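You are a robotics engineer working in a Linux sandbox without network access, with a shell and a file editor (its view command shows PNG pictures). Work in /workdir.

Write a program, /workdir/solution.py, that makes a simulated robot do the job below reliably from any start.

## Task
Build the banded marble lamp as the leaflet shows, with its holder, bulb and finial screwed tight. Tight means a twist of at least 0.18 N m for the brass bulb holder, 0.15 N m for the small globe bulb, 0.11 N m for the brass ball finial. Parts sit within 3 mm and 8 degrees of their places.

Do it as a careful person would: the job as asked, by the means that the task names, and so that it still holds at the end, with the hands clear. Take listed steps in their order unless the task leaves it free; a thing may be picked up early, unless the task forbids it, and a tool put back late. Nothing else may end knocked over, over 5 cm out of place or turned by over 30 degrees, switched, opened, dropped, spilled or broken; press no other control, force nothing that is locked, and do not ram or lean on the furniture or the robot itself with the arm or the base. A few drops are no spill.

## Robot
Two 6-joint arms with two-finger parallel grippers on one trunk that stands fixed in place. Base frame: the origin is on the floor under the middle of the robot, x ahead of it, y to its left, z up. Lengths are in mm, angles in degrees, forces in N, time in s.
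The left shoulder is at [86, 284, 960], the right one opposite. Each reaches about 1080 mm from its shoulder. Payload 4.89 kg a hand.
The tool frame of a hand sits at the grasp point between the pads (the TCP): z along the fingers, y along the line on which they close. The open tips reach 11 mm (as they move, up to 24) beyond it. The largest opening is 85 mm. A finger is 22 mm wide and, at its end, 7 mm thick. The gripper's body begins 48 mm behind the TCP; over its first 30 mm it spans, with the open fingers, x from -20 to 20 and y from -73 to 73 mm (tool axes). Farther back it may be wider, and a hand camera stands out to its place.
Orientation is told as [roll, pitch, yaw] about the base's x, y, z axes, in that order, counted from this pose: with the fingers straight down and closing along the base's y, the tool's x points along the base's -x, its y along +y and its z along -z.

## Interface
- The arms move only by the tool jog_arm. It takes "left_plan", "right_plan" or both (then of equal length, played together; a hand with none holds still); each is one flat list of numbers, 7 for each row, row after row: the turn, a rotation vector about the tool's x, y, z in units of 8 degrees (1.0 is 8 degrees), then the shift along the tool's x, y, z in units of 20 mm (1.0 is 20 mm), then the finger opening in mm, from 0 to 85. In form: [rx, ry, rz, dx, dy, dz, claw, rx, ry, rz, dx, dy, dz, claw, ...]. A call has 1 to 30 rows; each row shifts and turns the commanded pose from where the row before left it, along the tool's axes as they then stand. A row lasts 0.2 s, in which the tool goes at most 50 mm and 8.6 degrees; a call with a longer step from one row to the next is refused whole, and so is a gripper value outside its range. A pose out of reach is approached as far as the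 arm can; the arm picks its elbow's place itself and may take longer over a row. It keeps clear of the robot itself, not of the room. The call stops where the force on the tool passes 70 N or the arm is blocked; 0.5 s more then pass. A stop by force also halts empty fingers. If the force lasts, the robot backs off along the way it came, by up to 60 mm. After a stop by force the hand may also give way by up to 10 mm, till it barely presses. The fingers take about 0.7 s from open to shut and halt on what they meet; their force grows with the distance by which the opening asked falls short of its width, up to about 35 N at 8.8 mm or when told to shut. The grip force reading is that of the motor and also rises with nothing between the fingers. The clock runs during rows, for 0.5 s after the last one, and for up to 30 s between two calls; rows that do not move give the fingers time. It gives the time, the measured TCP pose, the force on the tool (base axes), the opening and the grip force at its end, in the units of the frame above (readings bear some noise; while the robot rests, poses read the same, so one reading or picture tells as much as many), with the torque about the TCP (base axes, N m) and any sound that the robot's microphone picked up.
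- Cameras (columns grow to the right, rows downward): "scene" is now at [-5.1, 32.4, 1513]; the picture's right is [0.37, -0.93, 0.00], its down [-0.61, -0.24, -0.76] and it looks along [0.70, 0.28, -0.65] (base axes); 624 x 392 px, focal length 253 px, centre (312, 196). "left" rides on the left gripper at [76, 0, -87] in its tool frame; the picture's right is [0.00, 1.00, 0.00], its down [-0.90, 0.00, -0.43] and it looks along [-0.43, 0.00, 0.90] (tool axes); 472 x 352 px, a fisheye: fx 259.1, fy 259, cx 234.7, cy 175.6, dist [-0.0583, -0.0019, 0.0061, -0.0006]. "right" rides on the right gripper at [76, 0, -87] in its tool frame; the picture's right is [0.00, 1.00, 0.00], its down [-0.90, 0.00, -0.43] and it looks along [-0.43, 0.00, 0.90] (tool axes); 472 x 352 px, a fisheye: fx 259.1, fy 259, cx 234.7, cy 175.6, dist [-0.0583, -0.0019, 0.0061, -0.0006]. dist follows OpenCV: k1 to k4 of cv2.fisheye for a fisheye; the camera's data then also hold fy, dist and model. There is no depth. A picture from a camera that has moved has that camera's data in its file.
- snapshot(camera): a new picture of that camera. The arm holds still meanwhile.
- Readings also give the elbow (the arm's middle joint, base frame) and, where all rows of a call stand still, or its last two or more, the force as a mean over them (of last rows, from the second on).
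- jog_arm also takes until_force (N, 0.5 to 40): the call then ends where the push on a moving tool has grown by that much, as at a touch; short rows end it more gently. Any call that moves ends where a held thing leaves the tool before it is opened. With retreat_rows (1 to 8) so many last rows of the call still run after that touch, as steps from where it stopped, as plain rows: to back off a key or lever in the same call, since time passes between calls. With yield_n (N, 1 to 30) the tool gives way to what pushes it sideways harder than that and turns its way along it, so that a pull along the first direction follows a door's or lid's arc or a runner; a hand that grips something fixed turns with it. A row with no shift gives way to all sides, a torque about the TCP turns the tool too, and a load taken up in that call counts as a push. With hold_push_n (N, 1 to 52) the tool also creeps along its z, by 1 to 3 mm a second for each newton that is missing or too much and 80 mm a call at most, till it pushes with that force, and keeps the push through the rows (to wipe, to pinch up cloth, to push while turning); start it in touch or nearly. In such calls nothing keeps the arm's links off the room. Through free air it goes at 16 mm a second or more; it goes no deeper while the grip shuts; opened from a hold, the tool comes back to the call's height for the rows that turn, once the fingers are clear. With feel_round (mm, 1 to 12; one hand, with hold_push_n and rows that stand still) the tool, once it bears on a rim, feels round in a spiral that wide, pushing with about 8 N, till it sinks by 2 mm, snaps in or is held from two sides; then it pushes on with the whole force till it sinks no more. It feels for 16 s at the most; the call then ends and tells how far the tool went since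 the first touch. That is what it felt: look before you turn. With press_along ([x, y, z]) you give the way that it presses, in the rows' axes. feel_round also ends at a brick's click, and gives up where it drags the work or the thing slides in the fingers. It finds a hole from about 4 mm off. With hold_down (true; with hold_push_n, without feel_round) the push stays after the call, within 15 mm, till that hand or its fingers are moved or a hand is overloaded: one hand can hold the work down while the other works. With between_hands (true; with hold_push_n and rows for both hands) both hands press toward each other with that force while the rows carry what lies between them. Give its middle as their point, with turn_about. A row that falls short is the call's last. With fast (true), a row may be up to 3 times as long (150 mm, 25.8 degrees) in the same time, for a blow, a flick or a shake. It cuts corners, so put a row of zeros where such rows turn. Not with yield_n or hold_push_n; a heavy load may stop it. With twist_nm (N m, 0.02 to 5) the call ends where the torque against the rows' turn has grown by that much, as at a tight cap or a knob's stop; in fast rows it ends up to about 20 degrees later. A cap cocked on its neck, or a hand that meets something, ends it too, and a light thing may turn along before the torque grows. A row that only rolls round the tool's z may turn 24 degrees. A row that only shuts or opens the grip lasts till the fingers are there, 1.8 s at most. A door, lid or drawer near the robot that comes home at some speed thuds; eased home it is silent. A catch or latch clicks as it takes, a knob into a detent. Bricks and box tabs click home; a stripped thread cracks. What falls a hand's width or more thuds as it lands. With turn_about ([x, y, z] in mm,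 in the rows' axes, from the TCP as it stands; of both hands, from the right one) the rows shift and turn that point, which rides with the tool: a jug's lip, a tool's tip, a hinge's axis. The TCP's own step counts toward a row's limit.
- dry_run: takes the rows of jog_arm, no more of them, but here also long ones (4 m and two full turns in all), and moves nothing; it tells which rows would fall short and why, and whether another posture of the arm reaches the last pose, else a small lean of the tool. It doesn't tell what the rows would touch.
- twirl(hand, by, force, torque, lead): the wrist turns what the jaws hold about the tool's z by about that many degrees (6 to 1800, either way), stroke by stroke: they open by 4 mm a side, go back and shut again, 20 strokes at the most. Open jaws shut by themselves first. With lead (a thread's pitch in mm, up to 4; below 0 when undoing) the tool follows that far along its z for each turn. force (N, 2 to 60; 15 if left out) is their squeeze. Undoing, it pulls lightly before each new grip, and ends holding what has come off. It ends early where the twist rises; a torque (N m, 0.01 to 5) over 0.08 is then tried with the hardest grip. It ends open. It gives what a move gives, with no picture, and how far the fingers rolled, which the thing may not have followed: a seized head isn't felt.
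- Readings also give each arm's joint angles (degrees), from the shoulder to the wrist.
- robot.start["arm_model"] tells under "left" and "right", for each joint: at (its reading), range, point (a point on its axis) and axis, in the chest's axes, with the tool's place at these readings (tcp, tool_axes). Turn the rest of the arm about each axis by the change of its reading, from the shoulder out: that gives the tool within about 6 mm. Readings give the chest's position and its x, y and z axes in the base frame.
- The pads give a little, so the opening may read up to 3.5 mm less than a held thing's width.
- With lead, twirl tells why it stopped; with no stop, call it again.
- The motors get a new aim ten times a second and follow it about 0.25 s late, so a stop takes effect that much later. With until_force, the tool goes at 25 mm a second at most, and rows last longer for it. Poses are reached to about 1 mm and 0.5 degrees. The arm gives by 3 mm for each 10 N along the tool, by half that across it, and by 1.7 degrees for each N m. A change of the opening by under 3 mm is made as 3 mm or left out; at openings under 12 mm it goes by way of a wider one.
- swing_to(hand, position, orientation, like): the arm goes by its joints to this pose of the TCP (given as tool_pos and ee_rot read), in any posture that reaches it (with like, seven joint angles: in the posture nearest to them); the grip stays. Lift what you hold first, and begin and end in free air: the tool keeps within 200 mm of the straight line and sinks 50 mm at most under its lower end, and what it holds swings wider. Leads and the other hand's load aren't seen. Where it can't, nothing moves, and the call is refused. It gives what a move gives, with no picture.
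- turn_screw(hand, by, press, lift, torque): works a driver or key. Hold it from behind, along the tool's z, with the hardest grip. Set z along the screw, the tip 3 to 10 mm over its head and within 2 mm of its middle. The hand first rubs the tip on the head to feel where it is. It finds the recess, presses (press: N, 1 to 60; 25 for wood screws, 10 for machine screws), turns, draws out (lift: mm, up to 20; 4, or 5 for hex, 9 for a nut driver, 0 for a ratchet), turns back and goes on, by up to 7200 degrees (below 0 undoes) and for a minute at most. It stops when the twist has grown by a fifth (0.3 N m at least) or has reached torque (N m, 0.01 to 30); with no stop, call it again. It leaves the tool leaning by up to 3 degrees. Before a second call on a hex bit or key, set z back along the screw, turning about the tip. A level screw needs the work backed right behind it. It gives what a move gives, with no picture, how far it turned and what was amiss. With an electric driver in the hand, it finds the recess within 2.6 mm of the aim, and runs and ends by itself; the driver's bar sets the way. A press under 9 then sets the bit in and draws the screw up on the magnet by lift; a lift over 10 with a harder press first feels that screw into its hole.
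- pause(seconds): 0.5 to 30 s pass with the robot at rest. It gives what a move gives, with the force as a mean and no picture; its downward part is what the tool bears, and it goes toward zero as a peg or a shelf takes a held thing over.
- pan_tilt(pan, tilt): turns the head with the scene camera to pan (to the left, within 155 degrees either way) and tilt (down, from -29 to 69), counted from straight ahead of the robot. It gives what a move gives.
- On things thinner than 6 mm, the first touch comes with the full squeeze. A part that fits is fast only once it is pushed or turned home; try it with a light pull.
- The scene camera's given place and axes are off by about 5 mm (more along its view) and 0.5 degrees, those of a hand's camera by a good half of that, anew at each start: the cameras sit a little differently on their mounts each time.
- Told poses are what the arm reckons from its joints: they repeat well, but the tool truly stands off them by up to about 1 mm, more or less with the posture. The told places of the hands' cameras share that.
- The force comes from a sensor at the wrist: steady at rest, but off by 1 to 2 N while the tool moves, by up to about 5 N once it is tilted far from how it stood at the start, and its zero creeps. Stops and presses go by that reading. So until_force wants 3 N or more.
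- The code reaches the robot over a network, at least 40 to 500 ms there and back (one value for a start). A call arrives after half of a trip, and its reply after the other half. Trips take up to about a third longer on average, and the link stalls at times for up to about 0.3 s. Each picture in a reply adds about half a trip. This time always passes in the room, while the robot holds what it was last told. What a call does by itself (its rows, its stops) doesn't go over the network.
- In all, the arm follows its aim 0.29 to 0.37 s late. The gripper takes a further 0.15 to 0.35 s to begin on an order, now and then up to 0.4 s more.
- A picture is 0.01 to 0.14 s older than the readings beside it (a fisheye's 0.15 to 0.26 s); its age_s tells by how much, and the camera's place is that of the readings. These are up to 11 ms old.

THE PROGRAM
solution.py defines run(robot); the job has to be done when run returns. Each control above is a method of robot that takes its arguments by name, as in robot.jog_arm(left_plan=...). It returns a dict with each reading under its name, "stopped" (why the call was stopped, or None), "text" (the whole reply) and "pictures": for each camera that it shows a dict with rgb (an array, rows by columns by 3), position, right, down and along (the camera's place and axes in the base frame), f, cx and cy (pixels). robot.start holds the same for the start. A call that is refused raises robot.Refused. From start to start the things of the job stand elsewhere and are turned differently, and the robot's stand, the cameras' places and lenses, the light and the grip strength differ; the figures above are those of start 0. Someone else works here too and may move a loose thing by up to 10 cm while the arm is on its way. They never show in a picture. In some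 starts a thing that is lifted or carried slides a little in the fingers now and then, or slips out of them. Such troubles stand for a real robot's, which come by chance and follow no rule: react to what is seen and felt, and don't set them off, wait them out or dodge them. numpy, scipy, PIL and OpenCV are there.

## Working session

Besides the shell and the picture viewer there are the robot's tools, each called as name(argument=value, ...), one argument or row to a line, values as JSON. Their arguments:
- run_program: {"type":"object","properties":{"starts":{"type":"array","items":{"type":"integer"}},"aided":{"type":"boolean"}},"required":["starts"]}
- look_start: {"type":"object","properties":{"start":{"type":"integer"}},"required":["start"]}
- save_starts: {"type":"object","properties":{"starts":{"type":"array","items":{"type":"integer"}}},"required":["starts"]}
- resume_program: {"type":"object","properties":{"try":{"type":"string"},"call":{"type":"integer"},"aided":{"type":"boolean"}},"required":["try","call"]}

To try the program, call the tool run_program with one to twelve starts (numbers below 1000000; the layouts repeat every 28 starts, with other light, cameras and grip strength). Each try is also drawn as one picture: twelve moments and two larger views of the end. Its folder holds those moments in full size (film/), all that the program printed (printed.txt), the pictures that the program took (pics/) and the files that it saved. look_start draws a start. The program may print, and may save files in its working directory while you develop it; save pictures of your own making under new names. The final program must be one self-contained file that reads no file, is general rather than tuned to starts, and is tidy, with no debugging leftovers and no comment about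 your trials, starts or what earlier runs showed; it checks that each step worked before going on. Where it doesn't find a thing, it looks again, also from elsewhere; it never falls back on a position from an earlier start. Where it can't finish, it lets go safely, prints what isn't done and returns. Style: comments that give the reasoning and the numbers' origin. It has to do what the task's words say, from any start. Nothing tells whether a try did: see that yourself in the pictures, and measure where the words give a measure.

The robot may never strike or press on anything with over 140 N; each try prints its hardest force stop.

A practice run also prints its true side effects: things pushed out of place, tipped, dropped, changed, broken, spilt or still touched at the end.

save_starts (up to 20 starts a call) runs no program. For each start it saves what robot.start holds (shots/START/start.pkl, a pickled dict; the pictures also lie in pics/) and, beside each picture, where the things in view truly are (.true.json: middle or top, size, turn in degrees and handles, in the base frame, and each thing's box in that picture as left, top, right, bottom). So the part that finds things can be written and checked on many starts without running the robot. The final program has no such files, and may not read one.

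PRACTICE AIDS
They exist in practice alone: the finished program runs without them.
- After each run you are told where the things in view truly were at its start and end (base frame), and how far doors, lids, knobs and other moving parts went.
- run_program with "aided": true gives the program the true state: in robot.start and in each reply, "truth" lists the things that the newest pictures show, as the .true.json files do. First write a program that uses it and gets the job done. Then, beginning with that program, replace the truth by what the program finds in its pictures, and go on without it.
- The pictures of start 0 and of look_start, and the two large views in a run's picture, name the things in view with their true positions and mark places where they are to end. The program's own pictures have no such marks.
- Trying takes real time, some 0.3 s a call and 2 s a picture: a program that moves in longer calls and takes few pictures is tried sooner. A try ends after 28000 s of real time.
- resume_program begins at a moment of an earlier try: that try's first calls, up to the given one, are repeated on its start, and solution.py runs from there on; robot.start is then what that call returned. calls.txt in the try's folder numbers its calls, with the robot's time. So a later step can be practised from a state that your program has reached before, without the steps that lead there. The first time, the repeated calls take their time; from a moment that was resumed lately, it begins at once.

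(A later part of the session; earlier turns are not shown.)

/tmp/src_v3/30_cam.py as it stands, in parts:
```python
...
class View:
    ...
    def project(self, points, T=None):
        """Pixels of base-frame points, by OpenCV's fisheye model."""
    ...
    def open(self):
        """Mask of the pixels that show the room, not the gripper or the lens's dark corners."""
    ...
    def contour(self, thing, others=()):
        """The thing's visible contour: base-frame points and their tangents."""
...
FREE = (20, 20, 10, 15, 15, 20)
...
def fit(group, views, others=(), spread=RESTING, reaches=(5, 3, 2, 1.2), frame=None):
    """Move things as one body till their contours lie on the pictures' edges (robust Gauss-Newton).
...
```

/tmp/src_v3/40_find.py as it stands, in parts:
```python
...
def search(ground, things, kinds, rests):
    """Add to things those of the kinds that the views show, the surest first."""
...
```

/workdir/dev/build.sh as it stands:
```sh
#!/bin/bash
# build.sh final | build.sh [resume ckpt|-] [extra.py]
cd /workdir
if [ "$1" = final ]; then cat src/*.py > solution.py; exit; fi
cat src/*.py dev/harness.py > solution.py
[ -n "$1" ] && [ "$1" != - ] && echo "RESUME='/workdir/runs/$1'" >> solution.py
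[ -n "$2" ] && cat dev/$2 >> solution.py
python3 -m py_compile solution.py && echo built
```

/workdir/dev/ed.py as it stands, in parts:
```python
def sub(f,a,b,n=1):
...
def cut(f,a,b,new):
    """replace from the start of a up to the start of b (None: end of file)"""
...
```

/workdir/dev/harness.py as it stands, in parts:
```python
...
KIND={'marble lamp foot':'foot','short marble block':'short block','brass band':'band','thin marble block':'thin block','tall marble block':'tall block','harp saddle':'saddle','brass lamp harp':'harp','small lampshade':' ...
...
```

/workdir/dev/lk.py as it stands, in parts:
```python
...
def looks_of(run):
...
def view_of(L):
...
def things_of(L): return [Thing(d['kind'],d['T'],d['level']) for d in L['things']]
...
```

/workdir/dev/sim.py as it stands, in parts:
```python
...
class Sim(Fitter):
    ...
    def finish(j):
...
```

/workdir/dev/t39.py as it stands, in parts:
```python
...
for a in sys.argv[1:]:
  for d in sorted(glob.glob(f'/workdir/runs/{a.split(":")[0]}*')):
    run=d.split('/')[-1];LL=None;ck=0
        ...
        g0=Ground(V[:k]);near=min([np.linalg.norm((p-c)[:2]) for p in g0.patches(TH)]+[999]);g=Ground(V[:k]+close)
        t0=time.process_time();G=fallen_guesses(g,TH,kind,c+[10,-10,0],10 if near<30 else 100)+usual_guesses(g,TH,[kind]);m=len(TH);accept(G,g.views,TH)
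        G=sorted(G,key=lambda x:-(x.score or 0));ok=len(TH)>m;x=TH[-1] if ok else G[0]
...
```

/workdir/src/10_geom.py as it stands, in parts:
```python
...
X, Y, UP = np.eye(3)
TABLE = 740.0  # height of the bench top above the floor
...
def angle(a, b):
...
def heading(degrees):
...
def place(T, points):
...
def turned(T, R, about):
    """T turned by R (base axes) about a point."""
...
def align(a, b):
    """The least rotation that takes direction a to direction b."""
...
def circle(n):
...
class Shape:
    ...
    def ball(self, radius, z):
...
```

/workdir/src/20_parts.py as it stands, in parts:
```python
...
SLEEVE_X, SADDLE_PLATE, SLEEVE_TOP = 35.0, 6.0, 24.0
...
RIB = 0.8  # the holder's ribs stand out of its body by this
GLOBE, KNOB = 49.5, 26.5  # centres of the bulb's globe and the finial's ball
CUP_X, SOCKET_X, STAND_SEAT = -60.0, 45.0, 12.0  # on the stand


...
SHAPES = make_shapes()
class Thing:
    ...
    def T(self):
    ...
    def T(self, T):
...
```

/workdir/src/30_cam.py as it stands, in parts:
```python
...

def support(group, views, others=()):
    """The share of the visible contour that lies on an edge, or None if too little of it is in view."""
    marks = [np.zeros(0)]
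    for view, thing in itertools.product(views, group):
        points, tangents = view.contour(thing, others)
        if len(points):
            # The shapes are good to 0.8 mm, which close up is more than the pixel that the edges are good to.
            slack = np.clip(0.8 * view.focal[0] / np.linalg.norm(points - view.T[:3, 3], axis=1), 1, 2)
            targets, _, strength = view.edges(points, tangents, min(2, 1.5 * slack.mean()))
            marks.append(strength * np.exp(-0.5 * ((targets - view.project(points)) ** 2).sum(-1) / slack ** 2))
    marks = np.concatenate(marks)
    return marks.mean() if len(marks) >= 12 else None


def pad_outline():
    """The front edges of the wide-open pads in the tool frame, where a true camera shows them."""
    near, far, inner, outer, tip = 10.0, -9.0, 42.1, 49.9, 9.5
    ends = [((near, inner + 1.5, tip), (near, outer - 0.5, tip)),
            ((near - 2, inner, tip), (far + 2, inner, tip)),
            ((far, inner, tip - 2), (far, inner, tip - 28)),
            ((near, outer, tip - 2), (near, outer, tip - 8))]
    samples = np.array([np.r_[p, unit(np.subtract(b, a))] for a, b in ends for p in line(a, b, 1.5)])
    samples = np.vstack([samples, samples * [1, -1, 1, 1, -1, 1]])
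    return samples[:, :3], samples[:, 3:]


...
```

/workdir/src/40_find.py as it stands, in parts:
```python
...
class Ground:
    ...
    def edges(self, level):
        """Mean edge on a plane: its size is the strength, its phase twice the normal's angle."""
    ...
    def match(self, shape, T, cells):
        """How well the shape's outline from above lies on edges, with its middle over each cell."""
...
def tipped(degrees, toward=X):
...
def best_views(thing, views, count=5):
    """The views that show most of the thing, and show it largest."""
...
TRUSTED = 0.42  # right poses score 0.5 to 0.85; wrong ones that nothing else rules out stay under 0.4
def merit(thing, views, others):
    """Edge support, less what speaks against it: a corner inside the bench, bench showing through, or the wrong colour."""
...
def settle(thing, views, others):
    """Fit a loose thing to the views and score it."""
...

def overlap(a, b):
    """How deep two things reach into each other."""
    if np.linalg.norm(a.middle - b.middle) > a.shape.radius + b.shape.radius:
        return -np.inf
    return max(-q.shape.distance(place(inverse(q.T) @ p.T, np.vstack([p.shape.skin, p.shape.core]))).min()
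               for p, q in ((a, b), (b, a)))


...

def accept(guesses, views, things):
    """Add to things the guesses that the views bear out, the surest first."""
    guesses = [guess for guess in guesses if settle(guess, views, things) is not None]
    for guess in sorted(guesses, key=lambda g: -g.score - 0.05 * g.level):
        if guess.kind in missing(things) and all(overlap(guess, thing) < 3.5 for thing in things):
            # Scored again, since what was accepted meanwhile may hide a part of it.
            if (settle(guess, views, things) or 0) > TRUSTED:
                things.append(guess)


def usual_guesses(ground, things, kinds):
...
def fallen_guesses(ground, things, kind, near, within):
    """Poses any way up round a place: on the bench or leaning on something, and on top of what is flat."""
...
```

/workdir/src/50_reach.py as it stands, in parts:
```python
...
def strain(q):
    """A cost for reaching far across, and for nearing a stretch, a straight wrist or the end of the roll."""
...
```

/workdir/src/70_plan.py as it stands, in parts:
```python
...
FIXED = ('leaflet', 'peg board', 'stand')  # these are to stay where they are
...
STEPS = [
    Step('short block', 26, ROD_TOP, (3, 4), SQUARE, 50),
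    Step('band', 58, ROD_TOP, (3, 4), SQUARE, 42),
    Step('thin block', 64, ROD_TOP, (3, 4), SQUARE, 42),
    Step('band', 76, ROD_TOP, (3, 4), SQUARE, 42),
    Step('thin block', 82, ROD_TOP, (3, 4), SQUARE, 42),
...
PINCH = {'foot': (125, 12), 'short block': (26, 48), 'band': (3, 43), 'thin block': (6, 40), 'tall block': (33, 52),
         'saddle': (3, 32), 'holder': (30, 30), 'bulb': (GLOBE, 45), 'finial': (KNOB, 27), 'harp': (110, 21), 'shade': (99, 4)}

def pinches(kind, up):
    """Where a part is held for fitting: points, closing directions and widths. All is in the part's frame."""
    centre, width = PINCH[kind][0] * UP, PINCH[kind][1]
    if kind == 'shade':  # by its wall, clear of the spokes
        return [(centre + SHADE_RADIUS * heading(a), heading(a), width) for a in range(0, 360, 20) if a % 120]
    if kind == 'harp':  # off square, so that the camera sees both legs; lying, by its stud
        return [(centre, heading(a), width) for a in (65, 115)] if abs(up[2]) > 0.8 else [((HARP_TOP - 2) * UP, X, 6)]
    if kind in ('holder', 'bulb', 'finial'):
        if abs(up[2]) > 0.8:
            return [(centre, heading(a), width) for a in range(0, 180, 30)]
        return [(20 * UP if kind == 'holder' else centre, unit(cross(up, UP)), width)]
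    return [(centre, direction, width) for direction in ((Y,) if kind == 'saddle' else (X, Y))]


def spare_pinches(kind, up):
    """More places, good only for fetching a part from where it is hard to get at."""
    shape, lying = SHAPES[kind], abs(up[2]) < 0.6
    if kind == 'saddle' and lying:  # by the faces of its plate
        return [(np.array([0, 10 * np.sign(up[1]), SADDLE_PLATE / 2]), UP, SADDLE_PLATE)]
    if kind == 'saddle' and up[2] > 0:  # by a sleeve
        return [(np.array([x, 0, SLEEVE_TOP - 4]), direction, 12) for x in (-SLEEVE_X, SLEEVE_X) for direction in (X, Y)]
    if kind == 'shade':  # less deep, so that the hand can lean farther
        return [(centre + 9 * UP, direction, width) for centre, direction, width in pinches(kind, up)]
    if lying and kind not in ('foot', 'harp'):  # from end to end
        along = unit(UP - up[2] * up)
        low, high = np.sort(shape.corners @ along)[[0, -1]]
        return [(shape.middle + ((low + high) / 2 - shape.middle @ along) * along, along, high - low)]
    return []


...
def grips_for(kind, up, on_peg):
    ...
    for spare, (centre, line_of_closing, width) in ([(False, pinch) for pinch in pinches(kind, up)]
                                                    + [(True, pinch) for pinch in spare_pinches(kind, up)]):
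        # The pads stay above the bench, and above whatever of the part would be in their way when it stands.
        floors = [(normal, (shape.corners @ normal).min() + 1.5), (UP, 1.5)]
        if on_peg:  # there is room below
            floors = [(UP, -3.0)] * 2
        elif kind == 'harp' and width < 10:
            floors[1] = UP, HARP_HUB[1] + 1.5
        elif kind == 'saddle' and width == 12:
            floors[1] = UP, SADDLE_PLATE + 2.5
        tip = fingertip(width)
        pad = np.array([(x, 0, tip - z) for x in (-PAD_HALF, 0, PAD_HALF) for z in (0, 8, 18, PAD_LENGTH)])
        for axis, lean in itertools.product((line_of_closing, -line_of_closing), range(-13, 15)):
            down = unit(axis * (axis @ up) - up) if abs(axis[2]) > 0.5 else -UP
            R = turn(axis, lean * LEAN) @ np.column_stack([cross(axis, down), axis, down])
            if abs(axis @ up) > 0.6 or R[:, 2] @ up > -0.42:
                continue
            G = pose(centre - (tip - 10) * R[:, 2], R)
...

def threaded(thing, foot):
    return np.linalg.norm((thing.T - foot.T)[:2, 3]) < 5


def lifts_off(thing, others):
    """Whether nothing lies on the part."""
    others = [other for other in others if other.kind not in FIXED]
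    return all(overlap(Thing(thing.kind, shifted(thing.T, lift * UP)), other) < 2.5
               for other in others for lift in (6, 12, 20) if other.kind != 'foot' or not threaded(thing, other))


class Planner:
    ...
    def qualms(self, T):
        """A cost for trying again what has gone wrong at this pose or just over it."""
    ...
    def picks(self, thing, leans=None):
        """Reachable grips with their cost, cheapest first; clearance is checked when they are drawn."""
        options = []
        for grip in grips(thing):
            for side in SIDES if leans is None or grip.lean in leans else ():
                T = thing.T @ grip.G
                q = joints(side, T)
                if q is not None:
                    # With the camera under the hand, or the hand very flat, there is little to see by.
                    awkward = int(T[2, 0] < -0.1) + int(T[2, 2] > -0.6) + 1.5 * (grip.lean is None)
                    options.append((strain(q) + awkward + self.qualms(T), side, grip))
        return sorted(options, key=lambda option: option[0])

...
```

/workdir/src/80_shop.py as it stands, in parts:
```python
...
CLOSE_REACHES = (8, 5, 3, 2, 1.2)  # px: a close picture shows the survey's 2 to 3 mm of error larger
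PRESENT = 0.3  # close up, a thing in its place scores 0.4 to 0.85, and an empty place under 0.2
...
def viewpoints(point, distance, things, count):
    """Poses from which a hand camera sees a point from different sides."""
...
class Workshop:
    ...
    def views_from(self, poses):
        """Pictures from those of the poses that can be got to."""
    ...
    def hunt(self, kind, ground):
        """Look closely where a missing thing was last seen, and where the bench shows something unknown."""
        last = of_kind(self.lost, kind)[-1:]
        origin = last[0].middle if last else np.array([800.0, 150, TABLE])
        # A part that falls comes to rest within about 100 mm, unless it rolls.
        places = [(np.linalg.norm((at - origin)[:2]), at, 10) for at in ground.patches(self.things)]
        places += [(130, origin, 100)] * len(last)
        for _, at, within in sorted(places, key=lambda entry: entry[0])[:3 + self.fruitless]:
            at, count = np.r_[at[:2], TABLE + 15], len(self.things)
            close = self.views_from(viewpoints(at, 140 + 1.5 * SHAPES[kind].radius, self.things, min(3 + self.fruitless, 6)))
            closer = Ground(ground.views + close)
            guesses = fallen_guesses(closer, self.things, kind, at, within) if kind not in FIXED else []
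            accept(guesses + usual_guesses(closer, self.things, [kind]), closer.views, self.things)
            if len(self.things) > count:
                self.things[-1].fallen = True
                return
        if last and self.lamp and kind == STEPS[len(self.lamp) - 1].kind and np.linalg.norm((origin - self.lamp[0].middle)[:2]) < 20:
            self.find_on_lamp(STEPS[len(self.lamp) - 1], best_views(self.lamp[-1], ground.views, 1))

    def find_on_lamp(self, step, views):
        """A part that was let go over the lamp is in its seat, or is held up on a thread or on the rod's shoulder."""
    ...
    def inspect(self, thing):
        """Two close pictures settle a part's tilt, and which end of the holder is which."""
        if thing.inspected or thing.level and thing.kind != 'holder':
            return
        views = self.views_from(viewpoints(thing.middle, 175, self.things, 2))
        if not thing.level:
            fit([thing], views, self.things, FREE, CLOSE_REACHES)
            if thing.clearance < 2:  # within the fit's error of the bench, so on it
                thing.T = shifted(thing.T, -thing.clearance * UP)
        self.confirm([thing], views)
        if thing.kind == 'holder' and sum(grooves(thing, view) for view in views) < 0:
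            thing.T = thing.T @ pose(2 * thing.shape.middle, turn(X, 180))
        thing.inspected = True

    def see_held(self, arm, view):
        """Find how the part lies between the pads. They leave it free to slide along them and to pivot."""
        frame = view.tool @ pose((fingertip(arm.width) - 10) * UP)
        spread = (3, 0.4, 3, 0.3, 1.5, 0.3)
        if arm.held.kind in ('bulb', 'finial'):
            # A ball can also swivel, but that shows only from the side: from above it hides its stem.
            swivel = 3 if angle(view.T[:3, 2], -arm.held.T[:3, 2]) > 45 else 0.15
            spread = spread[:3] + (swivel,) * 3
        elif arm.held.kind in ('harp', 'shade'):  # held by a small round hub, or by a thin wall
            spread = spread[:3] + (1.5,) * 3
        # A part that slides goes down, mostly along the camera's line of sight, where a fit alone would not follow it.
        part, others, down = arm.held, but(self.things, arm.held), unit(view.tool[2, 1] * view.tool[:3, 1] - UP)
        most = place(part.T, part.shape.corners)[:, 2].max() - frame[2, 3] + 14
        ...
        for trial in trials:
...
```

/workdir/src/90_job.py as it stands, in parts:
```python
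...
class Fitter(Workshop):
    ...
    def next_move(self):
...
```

View /tmp/m.png

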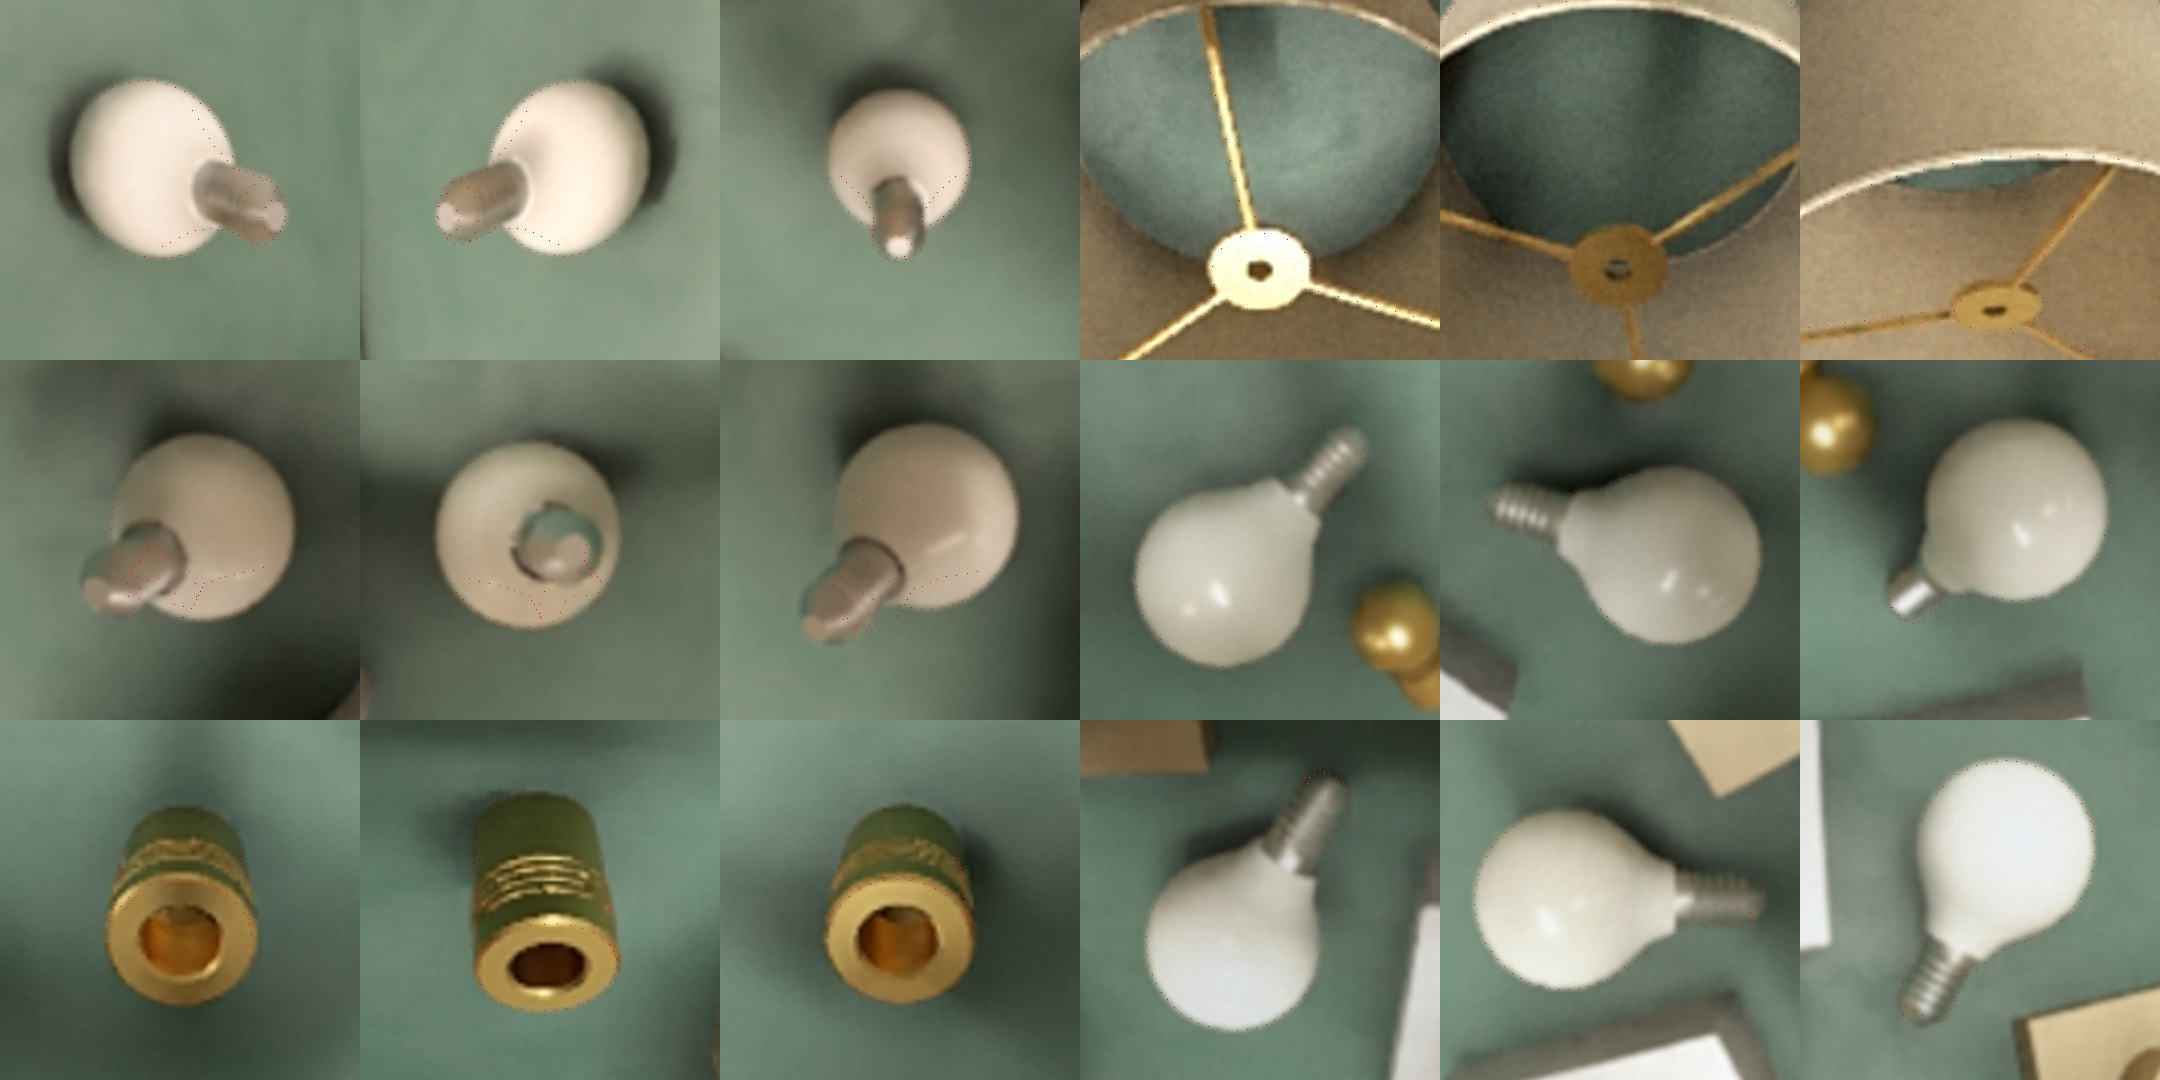

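```bash
cd /workdir/dev; grep -n "PICK\|PUT\|MATE\|TROUBLE\|DROPPED\|HUNT \|reached\|PUSH" ../runs/022_start41/log.txt | cut -d: -f2- | awk '{n=substr($1,2)+0} n>=400 && n<=900' | cut -c1-170
```

```text
[407 1103s] HUNT holder (array([ 736.2, -276.6,  759.6]), array([-0., -0.,  1.]), np.float64(0.64), 'err [ 0.2  0.4 -0.4] tilt 1/0 yaw 41.9')
[411 1120s] PICK holder left lean 3 w 30 [ 736.  -277.1  759.7]
[420 1145s] PUT [810. 300. 740.] [0. 0. 1.]
[428 1163s] PICK holder left lean 0 w 30 [810.  300.7 760. ]
[436 1181s] MATE holder
[442 1192s]   reached 155.2 of 157.5
[446 1306s] PICK bulb left lean 0 w 45 [672.4 -36.7 787.9]
[454 1327s] MATE bulb
[454 1327s] DROPPED bulb
[456 1335s] TROUBLE the bulb has slipped out
[518 1518s] HUNT harp not found
[535 1598s] HUNT bulb (array([732.7,  12.8, 757.2]), array([0.9, 0.2, 0.4]), np.float64(0.6), 'err [ 0.7 -0.2 -0.8] tilt 69/71 yaw 2.8')
[541 1631s] PICK bulb right lean -4 w 45 [733.   13.3 756.9]
[549 1654s] MATE bulb
[555 1665s]   reached 12.2 of 12.0
[558 1668s] PICK bulb left lean 0 w 45 [671.9 -36.5 787.9]
[566 1691s] MATE bulb
[566 1691s] DROPPED bulb
[568 1697s] TROUBLE the bulb has slipped out
[627 1859s] HUNT harp not found
[646 1951s] HUNT bulb (array([809.2, -27.4, 751. ]), array([ 0.7, -0.1,  0.7]), np.float64(0.78), 'err [ 1.2  6.6 -8. ] tilt 44/78 yaw -43.2')
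[651 1978s] TROUBLE the bulb is not seen where it was
[708 2144s] HUNT harp not found
[727 2240s] HUNT bulb (array([809.3, -27.2, 750.8]), array([0.7, 0.1, 0.7]), np.float64(0.78), 'err [ 1.3  6.8 -8.2] tilt 43/78 yaw 26.4')
[732 2266s] TROUBLE the bulb is not seen where it was
[789 2434s] HUNT harp not found
[808 2528s] HUNT bulb (array([805.1, -31.9, 751.1]), array([ 0.7, -0.1,  0.7]), np.float64(0.73), 'err [-2.9  2.1 -7.9] tilt 44/78 yaw -0.5')
[812 2554s] TROUBLE the bulb is not seen where it was
[869 2722s] HUNT harp not found
[888 2818s] HUNT bulb (array([806.2, -34.1, 754.5]), array([0.8, 0.3, 0.5]), np.float64(0.7), 'err [-1.8 -0.1 -4.5] tilt 62/78 yaw -40.2')
[892 2843s] PICK bulb right lean -3 w 45 [808.5 -35.7 762.8]
```

```bash
cd /workdir/dev; cat ed.py; cat lk.py | head -40; cat > t40.py <<'EOF'
"""bulb/finial stem search on logged close views"""
from lk import *
import re,dv
np.set_printoptions(precision=1)
def marks(group,views,others=()):
    m=[np.zeros(0)]
    for view,thing in itertools.product(views,group):
        points,tangents=view.contour(thing,others)
        if len(points):
            slack=np.clip(0.8*view.focal[0]/np.linalg.norm(points-view.T[:3,3],axis=1),1,2)
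            targets,_,strength=view.edges(points,tangents,min(2,1.5*slack.mean()))
            m.append(strength*np.exp(-0.5*((targets-view.project(points))**2).sum(-1)/slack**2))
    return np.concatenate(m)
def swivel(thing,views,others,base=.25):
    c=place(thing.T,PINCH[thing.kind][0]*UP);others=[t for t in others if t is not thing]
    ups=[tipped(a,heading(b)) for a in range(0,181,12) for b in np.linspace(0,360,max(1,int(30*np.sin(np.radians(a)))),endpoint=False)]
    tr=[Thing(thing.kind,turned(thing.T,align(thing.T[:3,2],u),c),False) for u in ups];tr=[t for t in tr if t.clearance>-3]
    ev=lambda t,V:(marks([t],V,others)-base).sum()
    tr.sort(key=lambda t:-ev(t,views[:3]));tr=tr[:5]
    for t in tr: fit([t],views,others,FREE)
    tr.sort(key=lambda t:-ev(t,views));return tr,[ev(t,views) for t in tr]
for a in sys.argv[1:]:
  for d in sorted(glob.glob(f'/workdir/runs/{a.split(":")[0]}*')):
    run=d.split('/')[-1];LL=None;ck=0
    for l in open(d+'/log.txt'):
        n=re.match(r'\[(\d+)',l)
        if not n:continue
        n=int(n.group(1))
        if 'CKPT' in l:ck=n
        m=re.search(r'HUNT (bulb|finial)',l)
        if not m:continue
        kind=m.group(1);LL=LL or looks_of(run);mine=[L for L in LL if ck<L['n']<=n];V=[view_of(L) for L in mine];TH=things_of(mine[-1])
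        tr=[t for L in mine for t in L['truth'] if KIND.get(t['name'])==kind]
        if not tr or tr[-1]['centre'][2]<700:continue
        tr=tr[-1];c=np.array(tr['centre']);TH=[t for t in TH if t.kind!=kind]
        g=Ground(V[:13]+V[-3:]);G=fallen_guesses(g,TH,kind,c+[10,-10,0],10);G=[x for x in G if settle(x,g.views,TH) is not None];x=max(G,key=lambda x:x.score)
        t0=time.process_time();R,E=swivel(x,best_views(x,g.views),TH);y=R[0]
        print(run[-2:],n,kind,f'{x.score:.2f}',x.middle-c,f"tilt {angle(x.T[:3,2],UP):.0f}/{tr['tilt']} ->",y.middle-c,f"{angle(y.T[:3,2],UP):.0f}",f'{merit(y,best_views(x,g.views),TH):.2f}',np.round(E),[round(angle(t.T[:3,2],UP)) for t in R],f'{time.process_time()-t0:.1f}s',flush=True)
EOF
export OMP_NUM_THREADS=1 OPENBLAS_NUM_THREADS=1; timeout 550 python3 t40.py 022
```

```text
def sub(f,a,b,n=1):
    f=[x for x in __import__('glob').glob('/workdir/src/*') if f in x][0]
    s=open(f).read();assert s.count(a)>=1,(f,a);assert n==0 or s.count(a)==n,(f,a,s.count(a));open(f,'w').write(s.replace(a,b))
def cut(f,a,b,new):
    """replace from the start of a up to the start of b (None: end of file)"""
    f=[x for x in __import__('glob').glob('/workdir/src/*') if f in x][0]
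    s=open(f).read();assert s.count(a)==1,(f,a,s.count(a));i=s.index(a);k=len(s) if b is None else s.index(b,i+1);open(f,'w').write(s[:i]+new+s[k:])
"""lk.py run n1 n2 ... [-k zoom] [-b kind:radius] [-raw]: overlays of logged looks"""
from dv import *
def looks_of(run):
    f=open(glob.glob(f'/workdir/runs/{run}*/looks.pkl')[0] if '_' not in run else f'/workdir/runs/{run}/looks.pkl','rb');o=[]
    while True:
        try:o.append(pickle.load(f))
        except EOFError:return o
def view_of(L):
    m=Mount();m.correct(L['arms'][L['side']][0])
    return View(dict(L['cam'],rgb=cv2.imdecode(L['jpg'],1)),L['side'],L['tool'],L['opening'],m)
def things_of(L): return [Thing(d['kind'],d['T'],d['level']) for d in L['things']]
if __name__=='__main__':
    a=sys.argv[1:];k=1;box=None;raw='-raw' in a;a=[x for x in a if x!='-raw'];cols=None
    if '-k' in a:i=a.index('-k');k=float(a[i+1]);del a[i:i+2]
    if '-c' in a:i=a.index('-c');cols=int(a[i+1]);del a[i:i+2]
    if '-b' in a:i=a.index('-b');box=a[i+1].split(':');del a[i:i+2]
    ims=[]
    for x in a:
        if '_' in x: LL={L['n']:L for L in looks_of(x)};r=x;continue
        L=LL[int(x)];v=view_of(L);TH=things_of(L);b=None
        if box:
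            c=place(v.tool,[0,0,15]) if box[0]=='tcp' else min([t.middle for t in TH if t.kind.startswith(box[0])],key=lambda p:np.linalg.norm(p-v.tool[:3,3]))
            b=(c,float(box[1]))
        ims.append(label(overlay(v,[] if raw else TH,k,b),f'{r[-7:]} {x}'))
    grid(ims,cols or max(1,min(len(ims),int(1900/ims[0].shape[1]))))
41 150 bulb 0.73 [-0.6  0.7 -2.6] tilt 70/78 -> [-0.  -0.  -1.3] 76 0.72 [182. 181. 179. 157. 129.] [76, 76, 70, 79, 73] 1.6s
41 535 bulb 0.68 [ 0.7 -0.2 -0.8] tilt 69/71 -> [ 0.8 -0.6 -1.2] 66 0.63 [168. 147. 137. 132. 127.] [66, 71, 85, 91, 108] 1.9s
41 646 bulb 0.67 [ 1.3  0.2 -0.8] tilt 79/78 -> [ 0.3 -0.3 -1.5] 76 0.76 [186. 185. 167. 146. 140.] [76, 76, 74, 85, 96] 2.3s
41 727 bulb 0.69 [ 1.1  0.5 -1.4] tilt 75/78 -> [ 0.3 -0.2 -1. ] 77 0.74 [178. 169. 167. 146. 141.] [77, 74, 73, 85, 89] 2.3s
41 808 bulb 0.74 [ 0.6  0.  -0.8] tilt 76/78 -> [ 0.4 -0.1 -0.7] 76 0.75 [183. 183. 171. 142. 141.] [76, 76, 75, 84, 86] 2.3s
41 888 bulb 0.69 [ 0.8  0.3 -0.9] tilt 76/78 -> [ 0.2 -0.1 -0.7] 76 0.73 [176. 173. 152. 136. 136.] [76, 76, 74, 88, 83] 2.3s
43 179 bulb 0.72 [ 0.8 -0.1 -0.1] tilt 180/180 -> [ 0.8 -0.1 -0.1] 180 0.72 [224. 128. 128. 126. 115.] [180, 69, 73, 72, 144] 1.7s
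43 549 bulb 0.46 [-2.5 -0.3  0.9] tilt 167/155 -> [ 0.1  0.7 -0.2] 155 0.57 [205. 145. 143. 139. 136.] [155, 168, 156, 143, 157] 1.7s
```

```bash
cd /workdir/dev; cat > /tmp/e.py <<'EOF'
import sys;sys.path.insert(0,'/workdir/dev')
from ed import *
cut('30_cam','def support(group, views, others=()):','def pad_outline',
'''def edge_marks(group, views, others=()):
    """For each visible contour sample, how well it lies on an edge (0 to 1)."""
    marks = [np.zeros(0)]
    for view, thing in itertools.product(views, group):
        points, tangents = view.contour(thing, others)
        if len(points):
            # The shapes are good to 0.8 mm, which close up is more than the pixel that the edges are good to.
            slack = np.clip(0.8 * view.focal[0] / np.linalg.norm(points - view.T[:3, 3], axis=1), 1, 2)
            targets, _, strength = view.edges(points, tangents, min(2, 1.5 * slack.mean()))
            marks.append(strength * np.exp(-0.5 * ((targets - view.project(points)) ** 2).sum(-1) / slack ** 2))
    return np.concatenate(marks)


def support(group, views, others=()):
    """The share of the visible contour that lies on an edge, or None if too little of it is in view."""
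    marks = edge_marks(group, views, others)
    return marks.mean() if len(marks) >= 12 else None


''')
sub('40_find','''def overlap(a, b):''','''def turn_stem(thing, views, others):
    """A ball's outline is the same whichever way its stem points, so all ways are tried."""
    def evidence(trial, count=None):
        # A sum, not a mean, which would favour hiding the stem behind the ball. Chance edges give under 0.25.
        return (edge_marks([trial], views[:count], others) - 0.25).sum()

    centre, others = place(thing.T, BALLS[thing.kind] * UP), [other for other in others if other is not thing]
    ways = [tipped(tilt, toward) for tilt in range(0, 181, 12) for toward in circle(1 + int(30 * np.sin(np.radians(tilt))))]
    trials = [Thing(thing.kind, turned(thing.T, align(thing.T[:3, 2], way), centre)) for way in ways]
    trials = sorted((trial for trial in trials if trial.clearance > -3), key=lambda trial: -evidence(trial, 3))[:5]
    for trial in trials:
        fit([trial], views, others, FREE)
    thing.T = max(trials + [thing], key=evidence).T


def overlap(a, b):''')
sub('40_find','''def accept(guesses, views, things):''','''def accept(guesses, views, things, bar=TRUSTED):''')
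sub('40_find','''            # Scored again, since what was accepted meanwhile may hide a part of it.
            if (settle(guess, views, things) or 0) > TRUSTED:
''','''            if guess.kind in BALLS and not guess.level and guess.score > 0.3:
                turn_stem(guess, best_views(guess, views), things)
            # Scored again, since what was accepted meanwhile may hide a part of it.
            if (settle(guess, views, things) or 0) > bar:
''')
sub('20_parts','''GLOBE, KNOB = 49.5, 26.5  # centres of the bulb's globe and the finial's ball
''','''GLOBE, KNOB = 49.5, 26.5  # centres of the bulb's globe and the finial's ball
BALLS = {'bulb': GLOBE, 'finial': KNOB}
''')
sub('80_shop','''arm.held.kind in ('bulb', 'finial')''','arm.held.kind in BALLS')
cut('80_shop','''        for _, at, within in sorted(places''','''        if last and self.lamp and kind ==''',
'''        leads, count = [], len(self.things)
        for _, at, within in sorted(places, key=lambda entry: entry[0])[:3 + self.fruitless]:
            # Among so many poses a wrong one may score 0.5, so a weak lead waits for a look of its own.
            leads += self.search(kind, ground, at, within, 0.55)
            if len(self.things) > count:
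                return
        lead = max(leads, key=lambda guess: guess.score or 0, default=None)
        if lead and (lead.score or 0) > PRESENT:
            self.search(kind, ground, lead.middle, 10, TRUSTED)
''')
sub('80_shop','''        if last and self.lamp and kind == STEPS[len(self.lamp) - 1].kind and np.linalg.norm((origin - self.lamp[0].middle)[:2]) < 20:
            self.find_on_lamp(STEPS[len(self.lamp) - 1], best_views(self.lamp[-1], ground.views, 1))
''','''        due = STEPS[len(self.lamp) - 1]
        if len(self.things) == count and last and self.lamp and kind == due.kind and threaded(last[0], self.lamp[0], 20):
            self.find_on_lamp(due, best_views(self.lamp[-1], ground.views, 1))

    def search(self, kind, ground, at, within, bar):
        """Take close pictures of a place and try the thing there any way up; returns what was tried."""
        at = np.r_[at[:2], TABLE + 15]
        close = self.views_from(viewpoints(at, 140 + 1.5 * SHAPES[kind].radius, self.things, min(3 + self.fruitless, 6)))
        ground = Ground(ground.views + close)
        guesses = fallen_guesses(ground, self.things, kind, at, within) if kind not in FIXED else []
        guesses += usual_guesses(ground, self.things, [kind])
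        for guess in guesses:
            guess.fallen = True
        accept(guesses, ground.views, self.things, bar)
        return guesses
''')
sub('70_plan','''def threaded(thing, foot):
    return np.linalg.norm((thing.T - foot.T)[:2, 3]) < 5
''','''def over_rod(thing, foot, within):
    return np.linalg.norm((thing.T - foot.T)[:2, 3]) < within
''')
sub('70_plan','not threaded(thing, other)','not over_rod(thing, other, 5)')
sub('80_shop','threaded(last[0], self.lamp[0], 20)','over_rod(last[0], self.lamp[0], 20)')
sub('80_shop','''            fit([thing], views, self.things, FREE, CLOSE_REACHES)
''','''            fit([thing], views, self.things, FREE, CLOSE_REACHES)
            if thing.kind in BALLS:
                turn_stem(thing, views, self.things)
''')
EOF
python3 /tmp/e.py; sed -i 's/accept(G,g.views,TH)/accept(G,g.views,TH,.55)/' t39.py;  export OMP_NUM_THREADS=1 OPENBLAS_NUM_THREADS=1; (python3 t11.py 1 4 6 10 > /tmp/a.txt 2>&1 & timeout 500 python3 t39.py 022_start43 022_start41:535:646:727 022_start51 > /tmp/b.txt 2>&1; wait); cat /tmp/a.txt /tmp/b.txt
```

```text
1 | 16+1s | MISSING | [] | bulb 0.72 [ 0.3  0.4 -1.6] -7
4 | 15+1s | MISSING | [] | saddle 0.69 [-1.4  1.5  0.4] 1
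6 | 14+1s | MISSING | [] | bulb 0.50 [ 0.9 -0.2 -0.7] -0
10 | 16+1s | MISSING | [] | bulb 0.62 [-0.6 -0.1 -1.8] -4
43 179 bulb patch 2 close 12 23s False 0.51 [ 0.7  0.  -0. ] tilt 180/180 next [0.3]
43 444 shade patch 4 close 6 16s True 0.68 [0.2 0.3 0.5] tilt 1/0 next [0.69]
43 549 bulb patch 5 close 15 12s False 0.49 [ 0.   0.7 -0. ] tilt 155/155 next [0.31]
41 535 bulb patch 7 close 13 12s True 0.6 [ 0.7 -0.2 -0.8] tilt 69/71 next [0.54]
41 646 bulb patch 4 close 15 11s True 0.71 [ 0.6  0.3 -2.6] tilt 72/78 next [0.64]
41 727 bulb patch 4 close 15 11s True 0.7 [ 0.9  0.6 -2.9] tilt 70/78 next [0.64]
51 121 holder patch 1 close 8 5s True 0.74 [ 0.8 -0.3 -0.3] tilt 90/90 next [0.3]
51 398 short block patch 12 close 12 13s True 0.74 [-0.2  0.3 -0.4] tilt 17/17 next [0.46]
51 608 saddle patch 2 close 12 18s True 0.73 [-0.3  0.6 -0. ] tilt 0/0 next [0.27]
51 677 saddle patch 1 close 12 19s True 0.73 [-0.4  0.3 -0. ] tilt 0/0 next [0.28]
51 745 saddle patch 0 close 12 13s True 0.74 [ 0.   0.9 -0. ] tilt 0/0 next [0.27]
51 811 saddle patch 5 close 12 18s True 0.75 [-0.1  0.6 -0. ] tilt 0/0 next [0.35]
51 874 saddle patch 4 close 12 17s True 0.75 [-0.1  0.2 -0. ] tilt 0/0 next [0.33]
51 939 saddle patch 3 close 12 17s True 0.74 [ 0.4  0.7 -0.5] tilt 118/119 next [0.34]
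51 1000 saddle patch 6 close 6 11s True 0.78 [ 0.3  0.7 -0.9] tilt 91/90 next [0.36]
```

```bash
cd /workdir/dev; grep "PICK\|PUT\|MATE\|TROUBLE\|DROPPED\|reached\|PUSH\|held moved" ../runs/022_start51/log.txt | awk '{n=substr($1,2)+0} n>=530 && n<=1100' | cut -c1-150; for r in ../runs/020_start* ../runs/022_start*; do echo -n "$(basename $r) "; awk '/DROPPED/{d=1} /slipped out/{if(!d)printf "%s@%s ", $5, substr($1,2); d=0}' $r/log.txt; echo; done
```

```text
[531 1571s]   held moved [-0.1 -0.2 -0.8] [-0.1  0.  -0. ] sup 0.79 0.8 err [-0.   0.1 -0.2] tilt 0/1 yaw 0.0
[537 1589s]   reached 99.2 of 100
[540 1593s] PICK saddle left lean 0 w 32 [662.3 260.5 752. ]
[547 1610s] MATE saddle
[548 1616s] TROUBLE the saddle has slipped out
[608 1816s] PICK saddle right lean 0 w 32 [714.7  92.6 752. ]
[616 1858s] TROUBLE the saddle has slipped out
[677 2063s] PICK saddle right lean 1 w 32 [713.6  92.3 752. ]
[686 2108s] MATE saddle
[686 2108s] DROPPED saddle
[688 2117s] TROUBLE the saddle has slipped out
[745 2311s] PICK saddle left lean 0 w 32 [725.  154.9 752. ]
[752 2342s] MATE saddle
[752 2342s] DROPPED saddle
[754 2346s] TROUBLE the saddle has slipped out
[811 2537s] PICK saddle left lean 0 w 32 [762.9  98.6 752. ]
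[817 2571s] TROUBLE the saddle has slipped out
[874 2764s] PICK saddle left lean 2 w 32 [767.9  99.2 752. ]
[881 2806s] MATE saddle
[881 2806s] DROPPED saddle
[883 2810s] TROUBLE the saddle has slipped out
[944 3038s] PICK saddle right lean None w 6.0 [771.5 101.8 750.7]
[953 3066s] PUT [ 846.5 -250.1  781. ] [-1.  0.  0.]
[953 3066s] DROPPED saddle
[955 3073s] TROUBLE the saddle has slipped out
[1004 3238s] PICK saddle left lean 1 w 32 [934.  140.7 759.4]
[1007 3248s] TROUBLE the saddle is not seen where it was
020_start28 
020_start29 
020_start30 thin@159 saddle@285 
020_start31 harp@310 
020_start32 saddle@259 
020_start33 
020_start34 tall@210 
020_start35 
020_start36 
020_start37 foot@76 
020_start38 
020_start39 
022_start40 thin@285 saddle@459 
022_start41 
022_start42 
022_start43 
022_start44 
022_start45 thin@234 
022_start46 
022_start47 saddle@323 
022_start48 
022_start49 
022_start50 
022_start51 holder@74 saddle@548 saddle@616 saddle@817 
```

```bash
cd /workdir/dev; cat > /tmp/s.py <<'EOF'
import glob,re,collections,numpy as np
N=collections.Counter()
for d in sorted(glob.glob('/workdir/runs/02[02]_start*')):
    kind=None;o=[];first=False;inj=False;n=0
    for l in open(d+'/log.txt'):
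        m=re.search(r'PICK (\w+)',l)
        if m: kind=m.group(1);first=True;inj=False;N[kind]+=1;n+=1
        if 'DROPPED' in l: inj=True
        if 'slipped out' in l and not inj:o.append(f'{kind}:OUT')
        m=re.search(r'held moved \[(.*?)\] \[(.*?)\].*?(err \[(.*?)\])? tilt',l)
        if m:
            v=np.array(m.group(1).split(),float);r=np.array(m.group(2).split(),float);e=np.array((m.group(4) or '0 0 0').split(),float)
            t=v-e
            if np.linalg.norm(t)>2.2:o.append(f'{kind}:{t.round().astype(int).tolist()}')
    print(d[-11:],n,*o)
print(N)
EOF
python3 /tmp/s.py | tr -d ',' ; grep -A8 "PICK saddle" ../runs/020_start28/log.txt | cut -c1-170 | head -12
```

```text
020_start28 18 shade:[-1 -3 0]
020_start29 6 band:[0 -1 -4]
020_start30 15 thin:[0 0 -4] thin:OUT tall:[1 -5 -14] tall:[1 -6 -9] tall:[2 -4 -15] tall:[1 -5 -6] tall:[0 -6 -7] saddle:OUT holder:[0 1 -2]
020_start31 21 holder:[1 0 -2] harp:OUT
020_start32 12 bulb:[2 3 4] saddle:[0 1 2] saddle:OUT
020_start33 20 saddle:[1 2 2] saddle:[1 1 2]
020_start34 10 tall:OUT
020_start35 22
020_start36 20 holder:[1 -2 -1]
020_start37 5 foot:[0 1 -46] foot:OUT short:[-1 0 -6] short:[-1 -1 -8] short:[0 -2 -10] short:[0 -1 -11] short:[-1 -1 -13] short:[0 1 -14] short:[0 0 -13] short:[1 1 -14] short:[1 0 -14] short:[1 1 -15] short:[0 1 -19] short:[1 1 -16] short:[2 2 -13] short:[1 2 -16] short:[0 2 -16] short:[2 1 -15] short:[2 1 -14]
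020_start38 16
020_start39 3
022_start40 19 tall:[4 -3 -21] bulb:[5 26 5] foot:[0 4 -5] band:[0 1 -2] thin:OUT saddle:OUT bulb:[-1 -1 2]
022_start41 21 bulb:[5 2 -1] bulb:[-5 -3 7] bulb:[-1 1 24]
022_start42 13 holder:[2 1 -2]
022_start43 19 shade:[4 -1 0] shade:[3 -1 0]
022_start44 9
022_start45 18 band:[0 -2 -3] thin:OUT band:[0 0 -4]
022_start46 20 shade:[-4 1 1] band:[0 -2 -3] thin:[0 0 -5] band:[0 -1 -3] tall:[-2 -2 -1]
022_start47 16 foot:[-1 -1 -7] saddle:OUT
022_start48 15 bulb:[2 1 0] band:[0 1 -4]
022_start49 1 holder:[-1 -1 -5]
022_start50 14
022_start51 29 thin:[0 -1 -2] holder:OUT short:[0 0 -5] band:[0 -3 -4] saddle:OUT saddle:OUT saddle:OUT
Counter({'band': 60 'holder': 54 'bulb': 44 'thin': 44 'saddle': 36 'short': 25 'harp': 25 'finial': 23 'foot': 22 'tall': 22 'shade': 7})
[216 564s] PICK saddle left lean 0 w 32 [770.1 357.8 750.5]
[217 572s]     jog_a l 29  [770.6, 357.0, 819.3] [0.2, -0.4, 89.9] F [-0.1, -0.1, 0.0] T [0.02, -0.01, 0.02] w 46.4  
[218 572s]     look
[218 572s]   confirm saddle 1 moved [ 0.3 -0.1  0.1] [-0.3 -0.3 -0.1] sup 0.78 err [ 0.3 -0.2 -1.4] tilt 0/0 yaw 0.1 
[219 574s]     jog_a l 8 {'until_force': 5.0} [770.2, 358.3, 781.8] [0.2, 0.1, 90.4] F [0.0, -0.1, -0.1] T [0.02, 0.01, 0.02] w 46.4  
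[220 576s]     jog_a l 4 {'until_force': 5.0} [770.5, 358.1, 763.6] [-0.4, 0.1, 89.9] F [-0.1, -0.2, 0.2] T [0.03, -0.02, 0.02] w 46.4  
[221 578s]     jog_a l 3  [770.5, 358.2, 763.6] [-0.4, 0.1, 89.9] F [0.0, -0.2, 0.3] T [0.05, -0.02, 0.01] w 32.0  
[222 580s]     jog_a l 5 {'until_force': 9} [770.4, 358.5, 785.5] [-0.4, 0.1, 89.9] F [0.0, 0.0, -1.7] T [0.0, -0.01, 0.0] w 32.0  
[223 581s]     jog_a l 4  [770.4, 357.3, 818.5] [-0.3, 0.1, 89.9] F [0.0, -0.2, -2.1] T [0.03, 0.0, 0.0] w 32.0  
```

```bash
cd /workdir/dev; cat > /tmp/e.py <<'EOF'
import sys;sys.path.insert(0,'/workdir/dev')
from ed import *
sub('70_plan','''    return [(centre, direction, width) for direction in ((Y,) if kind == 'saddle' else (X, Y))]
''','''    if kind == 'saddle':  # by its plate, or by a sleeve in such a way that its weight cannot swing it
        return [(centre, Y, width)] + [(sleeve, X, 12) for sleeve in SLEEVES if up[2] > 0.6]
    return [(centre, direction, width) for direction in (X, Y)]
''')
sub('70_plan','''    if kind == 'saddle' and up[2] > 0:  # by a sleeve
        return [(np.array([x, 0, SLEEVE_TOP - 4]), direction, 12) for x in (-SLEEVE_X, SLEEVE_X) for direction in (X, Y)]
''','''    if kind == 'saddle' and up[2] > 0:
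        return [(sleeve, Y, 12) for sleeve in SLEEVES]
''')
sub('70_plan','''

def pinches(kind, up):''','''SLEEVES = np.array([(x, 0, SLEEVE_TOP - 6) for x in (-SLEEVE_X, SLEEVE_X)])


def pinches(kind, up):''')
sub('70_plan','''        elif kind == 'saddle' and width == 12:
            floors[1] = UP, SADDLE_PLATE + 2.5''','''        elif kind == 'saddle' and width == 12:
            floors[1] = UP, SADDLE_PLATE + 2''')
sub('70_plan','''                    options.append((strain(q) + awkward + self.qualms(T), side, grip))''',
'''                    shallow = 2 * (thing.kind == 'saddle' and grip.width > 12)  # the pads get only 4 mm of its plate
                    options.append((strain(q) + awkward + shallow + self.qualms(T), side, grip))''')
sub('80_shop','''        elif arm.held.kind in ('harp', 'shade'):  # held by a small round hub, or by a thin wall
''','''        elif arm.width < 25 and arm.held.kind != 'foot':  # held by a small round hub or sleeve, or by a thin wall
''')
EOF
python3 /tmp/e.py; grep -n "SLEEVES" ../src/70_plan.py; sed -n 60,68p ../src/70_plan.py; export OMP_NUM_THREADS=1 OPENBLAS_NUM_THREADS=1; python3 sim.py -v 0 | grep -A1 saddle; cat > x_n.py <<'EOF'
def MAIN(j):
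    n=len(j.lamp)
    while len(j.lamp)==n: j.next_move()
    j.finish()
EOF
ls ../runs/020_start28/ | grep ck | tr '\n' ' '; grep CKPT ../runs/020_start28/log.txt | head -14
```

```text
75:SLEEVES = np.array([(x, 0, SLEEVE_TOP - 6) for x in (-SLEEVE_X, SLEEVE_X)])
90:        return [(centre, Y, width)] + [(sleeve, X, 12) for sleeve in SLEEVES if up[2] > 0.6]
100:        return [(sleeve, Y, 12) for sleeve in SLEEVES]
    Step('finial', 268.5, 280, (0,), ROUND, 25, rests=275, thread=Thread(1.0, 0.11, 0.19)),
]

HARP = STEPS[-3]

# The bulb and the harp do not stand by themselves; the stand holds them upright, at these places on it.
# In its spare cup the bulb waits while the hand changes to a grip from above.
STOWING = {
    'bulb': (Step('bulb', STAND_SEAT, 30, (-3, 4, 3, -4, 5, -2, 2), ROUND), CUP_X),
11.3 pick saddle left 0 [770. 358. 751.]
11.3   mate saddle 144
11.5 pick holder right 0 [ 730. -350.  760.]
ck0.pkl ck103.pkl ck119.pkl ck139.pkl ck157.pkl ck175.pkl ck193.pkl ck211.pkl ck233.pkl ck254.pkl ck275.pkl ck28.pkl ck289.pkl ck315.pkl ck318.pkl ck348.pkl ck365.pkl ck385.pkl ck48.pkl ck67.pkl ck83.pkl [0 0s] CKPT 0  cpu 1
[28 66s] CKPT 0  cpu 19
[48 134s] CKPT 0  cpu 21
[67 182s] CKPT 0  cpu 23
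[83 220s] CKPT 1  cpu 25
[103 279s] CKPT 2  cpu 25
[119 314s] CKPT 3  cpu 26
[139 366s] CKPT 4  cpu 26
[157 410s] CKPT 5  cpu 27
[175 451s] CKPT 6  cpu 27
[193 498s] CKPT 7  cpu 28
[211 551s] CKPT 8  cpu 29
[233 600s] CKPT 9  cpu 30
[254 761s] CKPT 10  cpu 32
```

```bash
cd /workdir/dev; ./build.sh 020_start28/ck211.pkl x_n.py
```

```text
built
```

resume_program(
  try="020_start28",
  call=211,
  aided=true,
)

```text
start 28: the program ran to its end; ended at 636 s after 37 calls; force stops 0; side effects: none; picture: runs/023_start28/film.png
truly, at the start (base frame, mm): marble lamp foot middle [953.0, 3.0, 821.0], turned -90.0 degrees; short marble block middle [904.0, 267.0, 756.0], turned -154.0 degrees; brass band middle [657.0, 520.0, 761.0], turned -91.0 degrees; thin marble block middle [823.0, 638.0, 746.0], turned -10.0 degrees; brass band middle [656.0, 445.0, 761.0], turned -91.0 degrees; thin marble block middle [742.0, 193.0, 746.0], turned 26.0 degrees; brass band middle [655.0, 370.0, 761.0], turned -91.0 degrees; tall marble block middle [912.0, 435.0, 762.0], turned 153.0 degrees; harp saddle middle [770.0, 358.0, 752.0], turned 90.0 degrees; brass lamp harp middle [680.0, -182.0, 817.0], turned -85.0 degrees; small lampshade middle [853.0, -196.0, 794.0], turned 110.0 degrees; brass bulb holder middle [671.0, 26.0, 755.0], turned 39.0 degrees; small globe bulb middle [799.0, -14.0, 759.0], turned -83.0 degrees; brass ball finial middle [839.0, 190.0, 752.0], turned 123.0 degrees; oak parts stand middle [675.0, -137.0, 755.0], turned -85.0 degrees; oak peg board middle [655.0, 395.0, 751.0], turned -91.0 degrees
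truly, at the end (base frame, mm): marble lamp foot middle [700.0, 53.0, 821.0], turned -96.0 degrees; short marble block middle [700.0, 53.0, 782.0], turned 174.0 degrees; brass band middle [700.0, 53.0, 801.0], turned -7.0 degrees; thin marble block middle [700.0, 53.0, 828.0], turned 173.0 degrees; brass band middle [700.0, 53.0, 819.0], turned 83.0 degrees; thin marble block middle [700.0, 53.0, 810.0], turned 173.0 degrees; brass band middle [700.0, 53.0, 837.0], turned 83.0 degrees; tall marble block middle [700.0, 53.0, 862.0], turned 83.0 degrees; harp saddle middle [700.0, 53.0, 896.0], turned -11.0 degrees; brass lamp harp middle [680.0, -182.0, 817.0], turned -85.0 degrees; small lampshade middle [853.0, -196.0, 794.0], turned 110.0 degrees; brass bulb holder middle [730.0, -351.0, 760.0], turned 151.0 degrees; small globe bulb middle [669.0, -77.0, 788.0], turned 160.0 degrees; brass ball finial middle [830.0, 211.0, 760.0], turned 94.0 degrees; oak parts stand middle [675.0, -137.0, 755.0], turned -85.0 degrees; oak peg board middle [655.0, 395.0, 751.0], turned -91.0 degrees
)
           ~^^^^^^^^^^
  File "solution.py", line 1870, in confirm
    raise Trouble(f'the {group[0].kind} is not seen where it was', group[0])
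<run_path>.Trouble: the foot is not seen where it was

lamp 9 636s cpu 5
```

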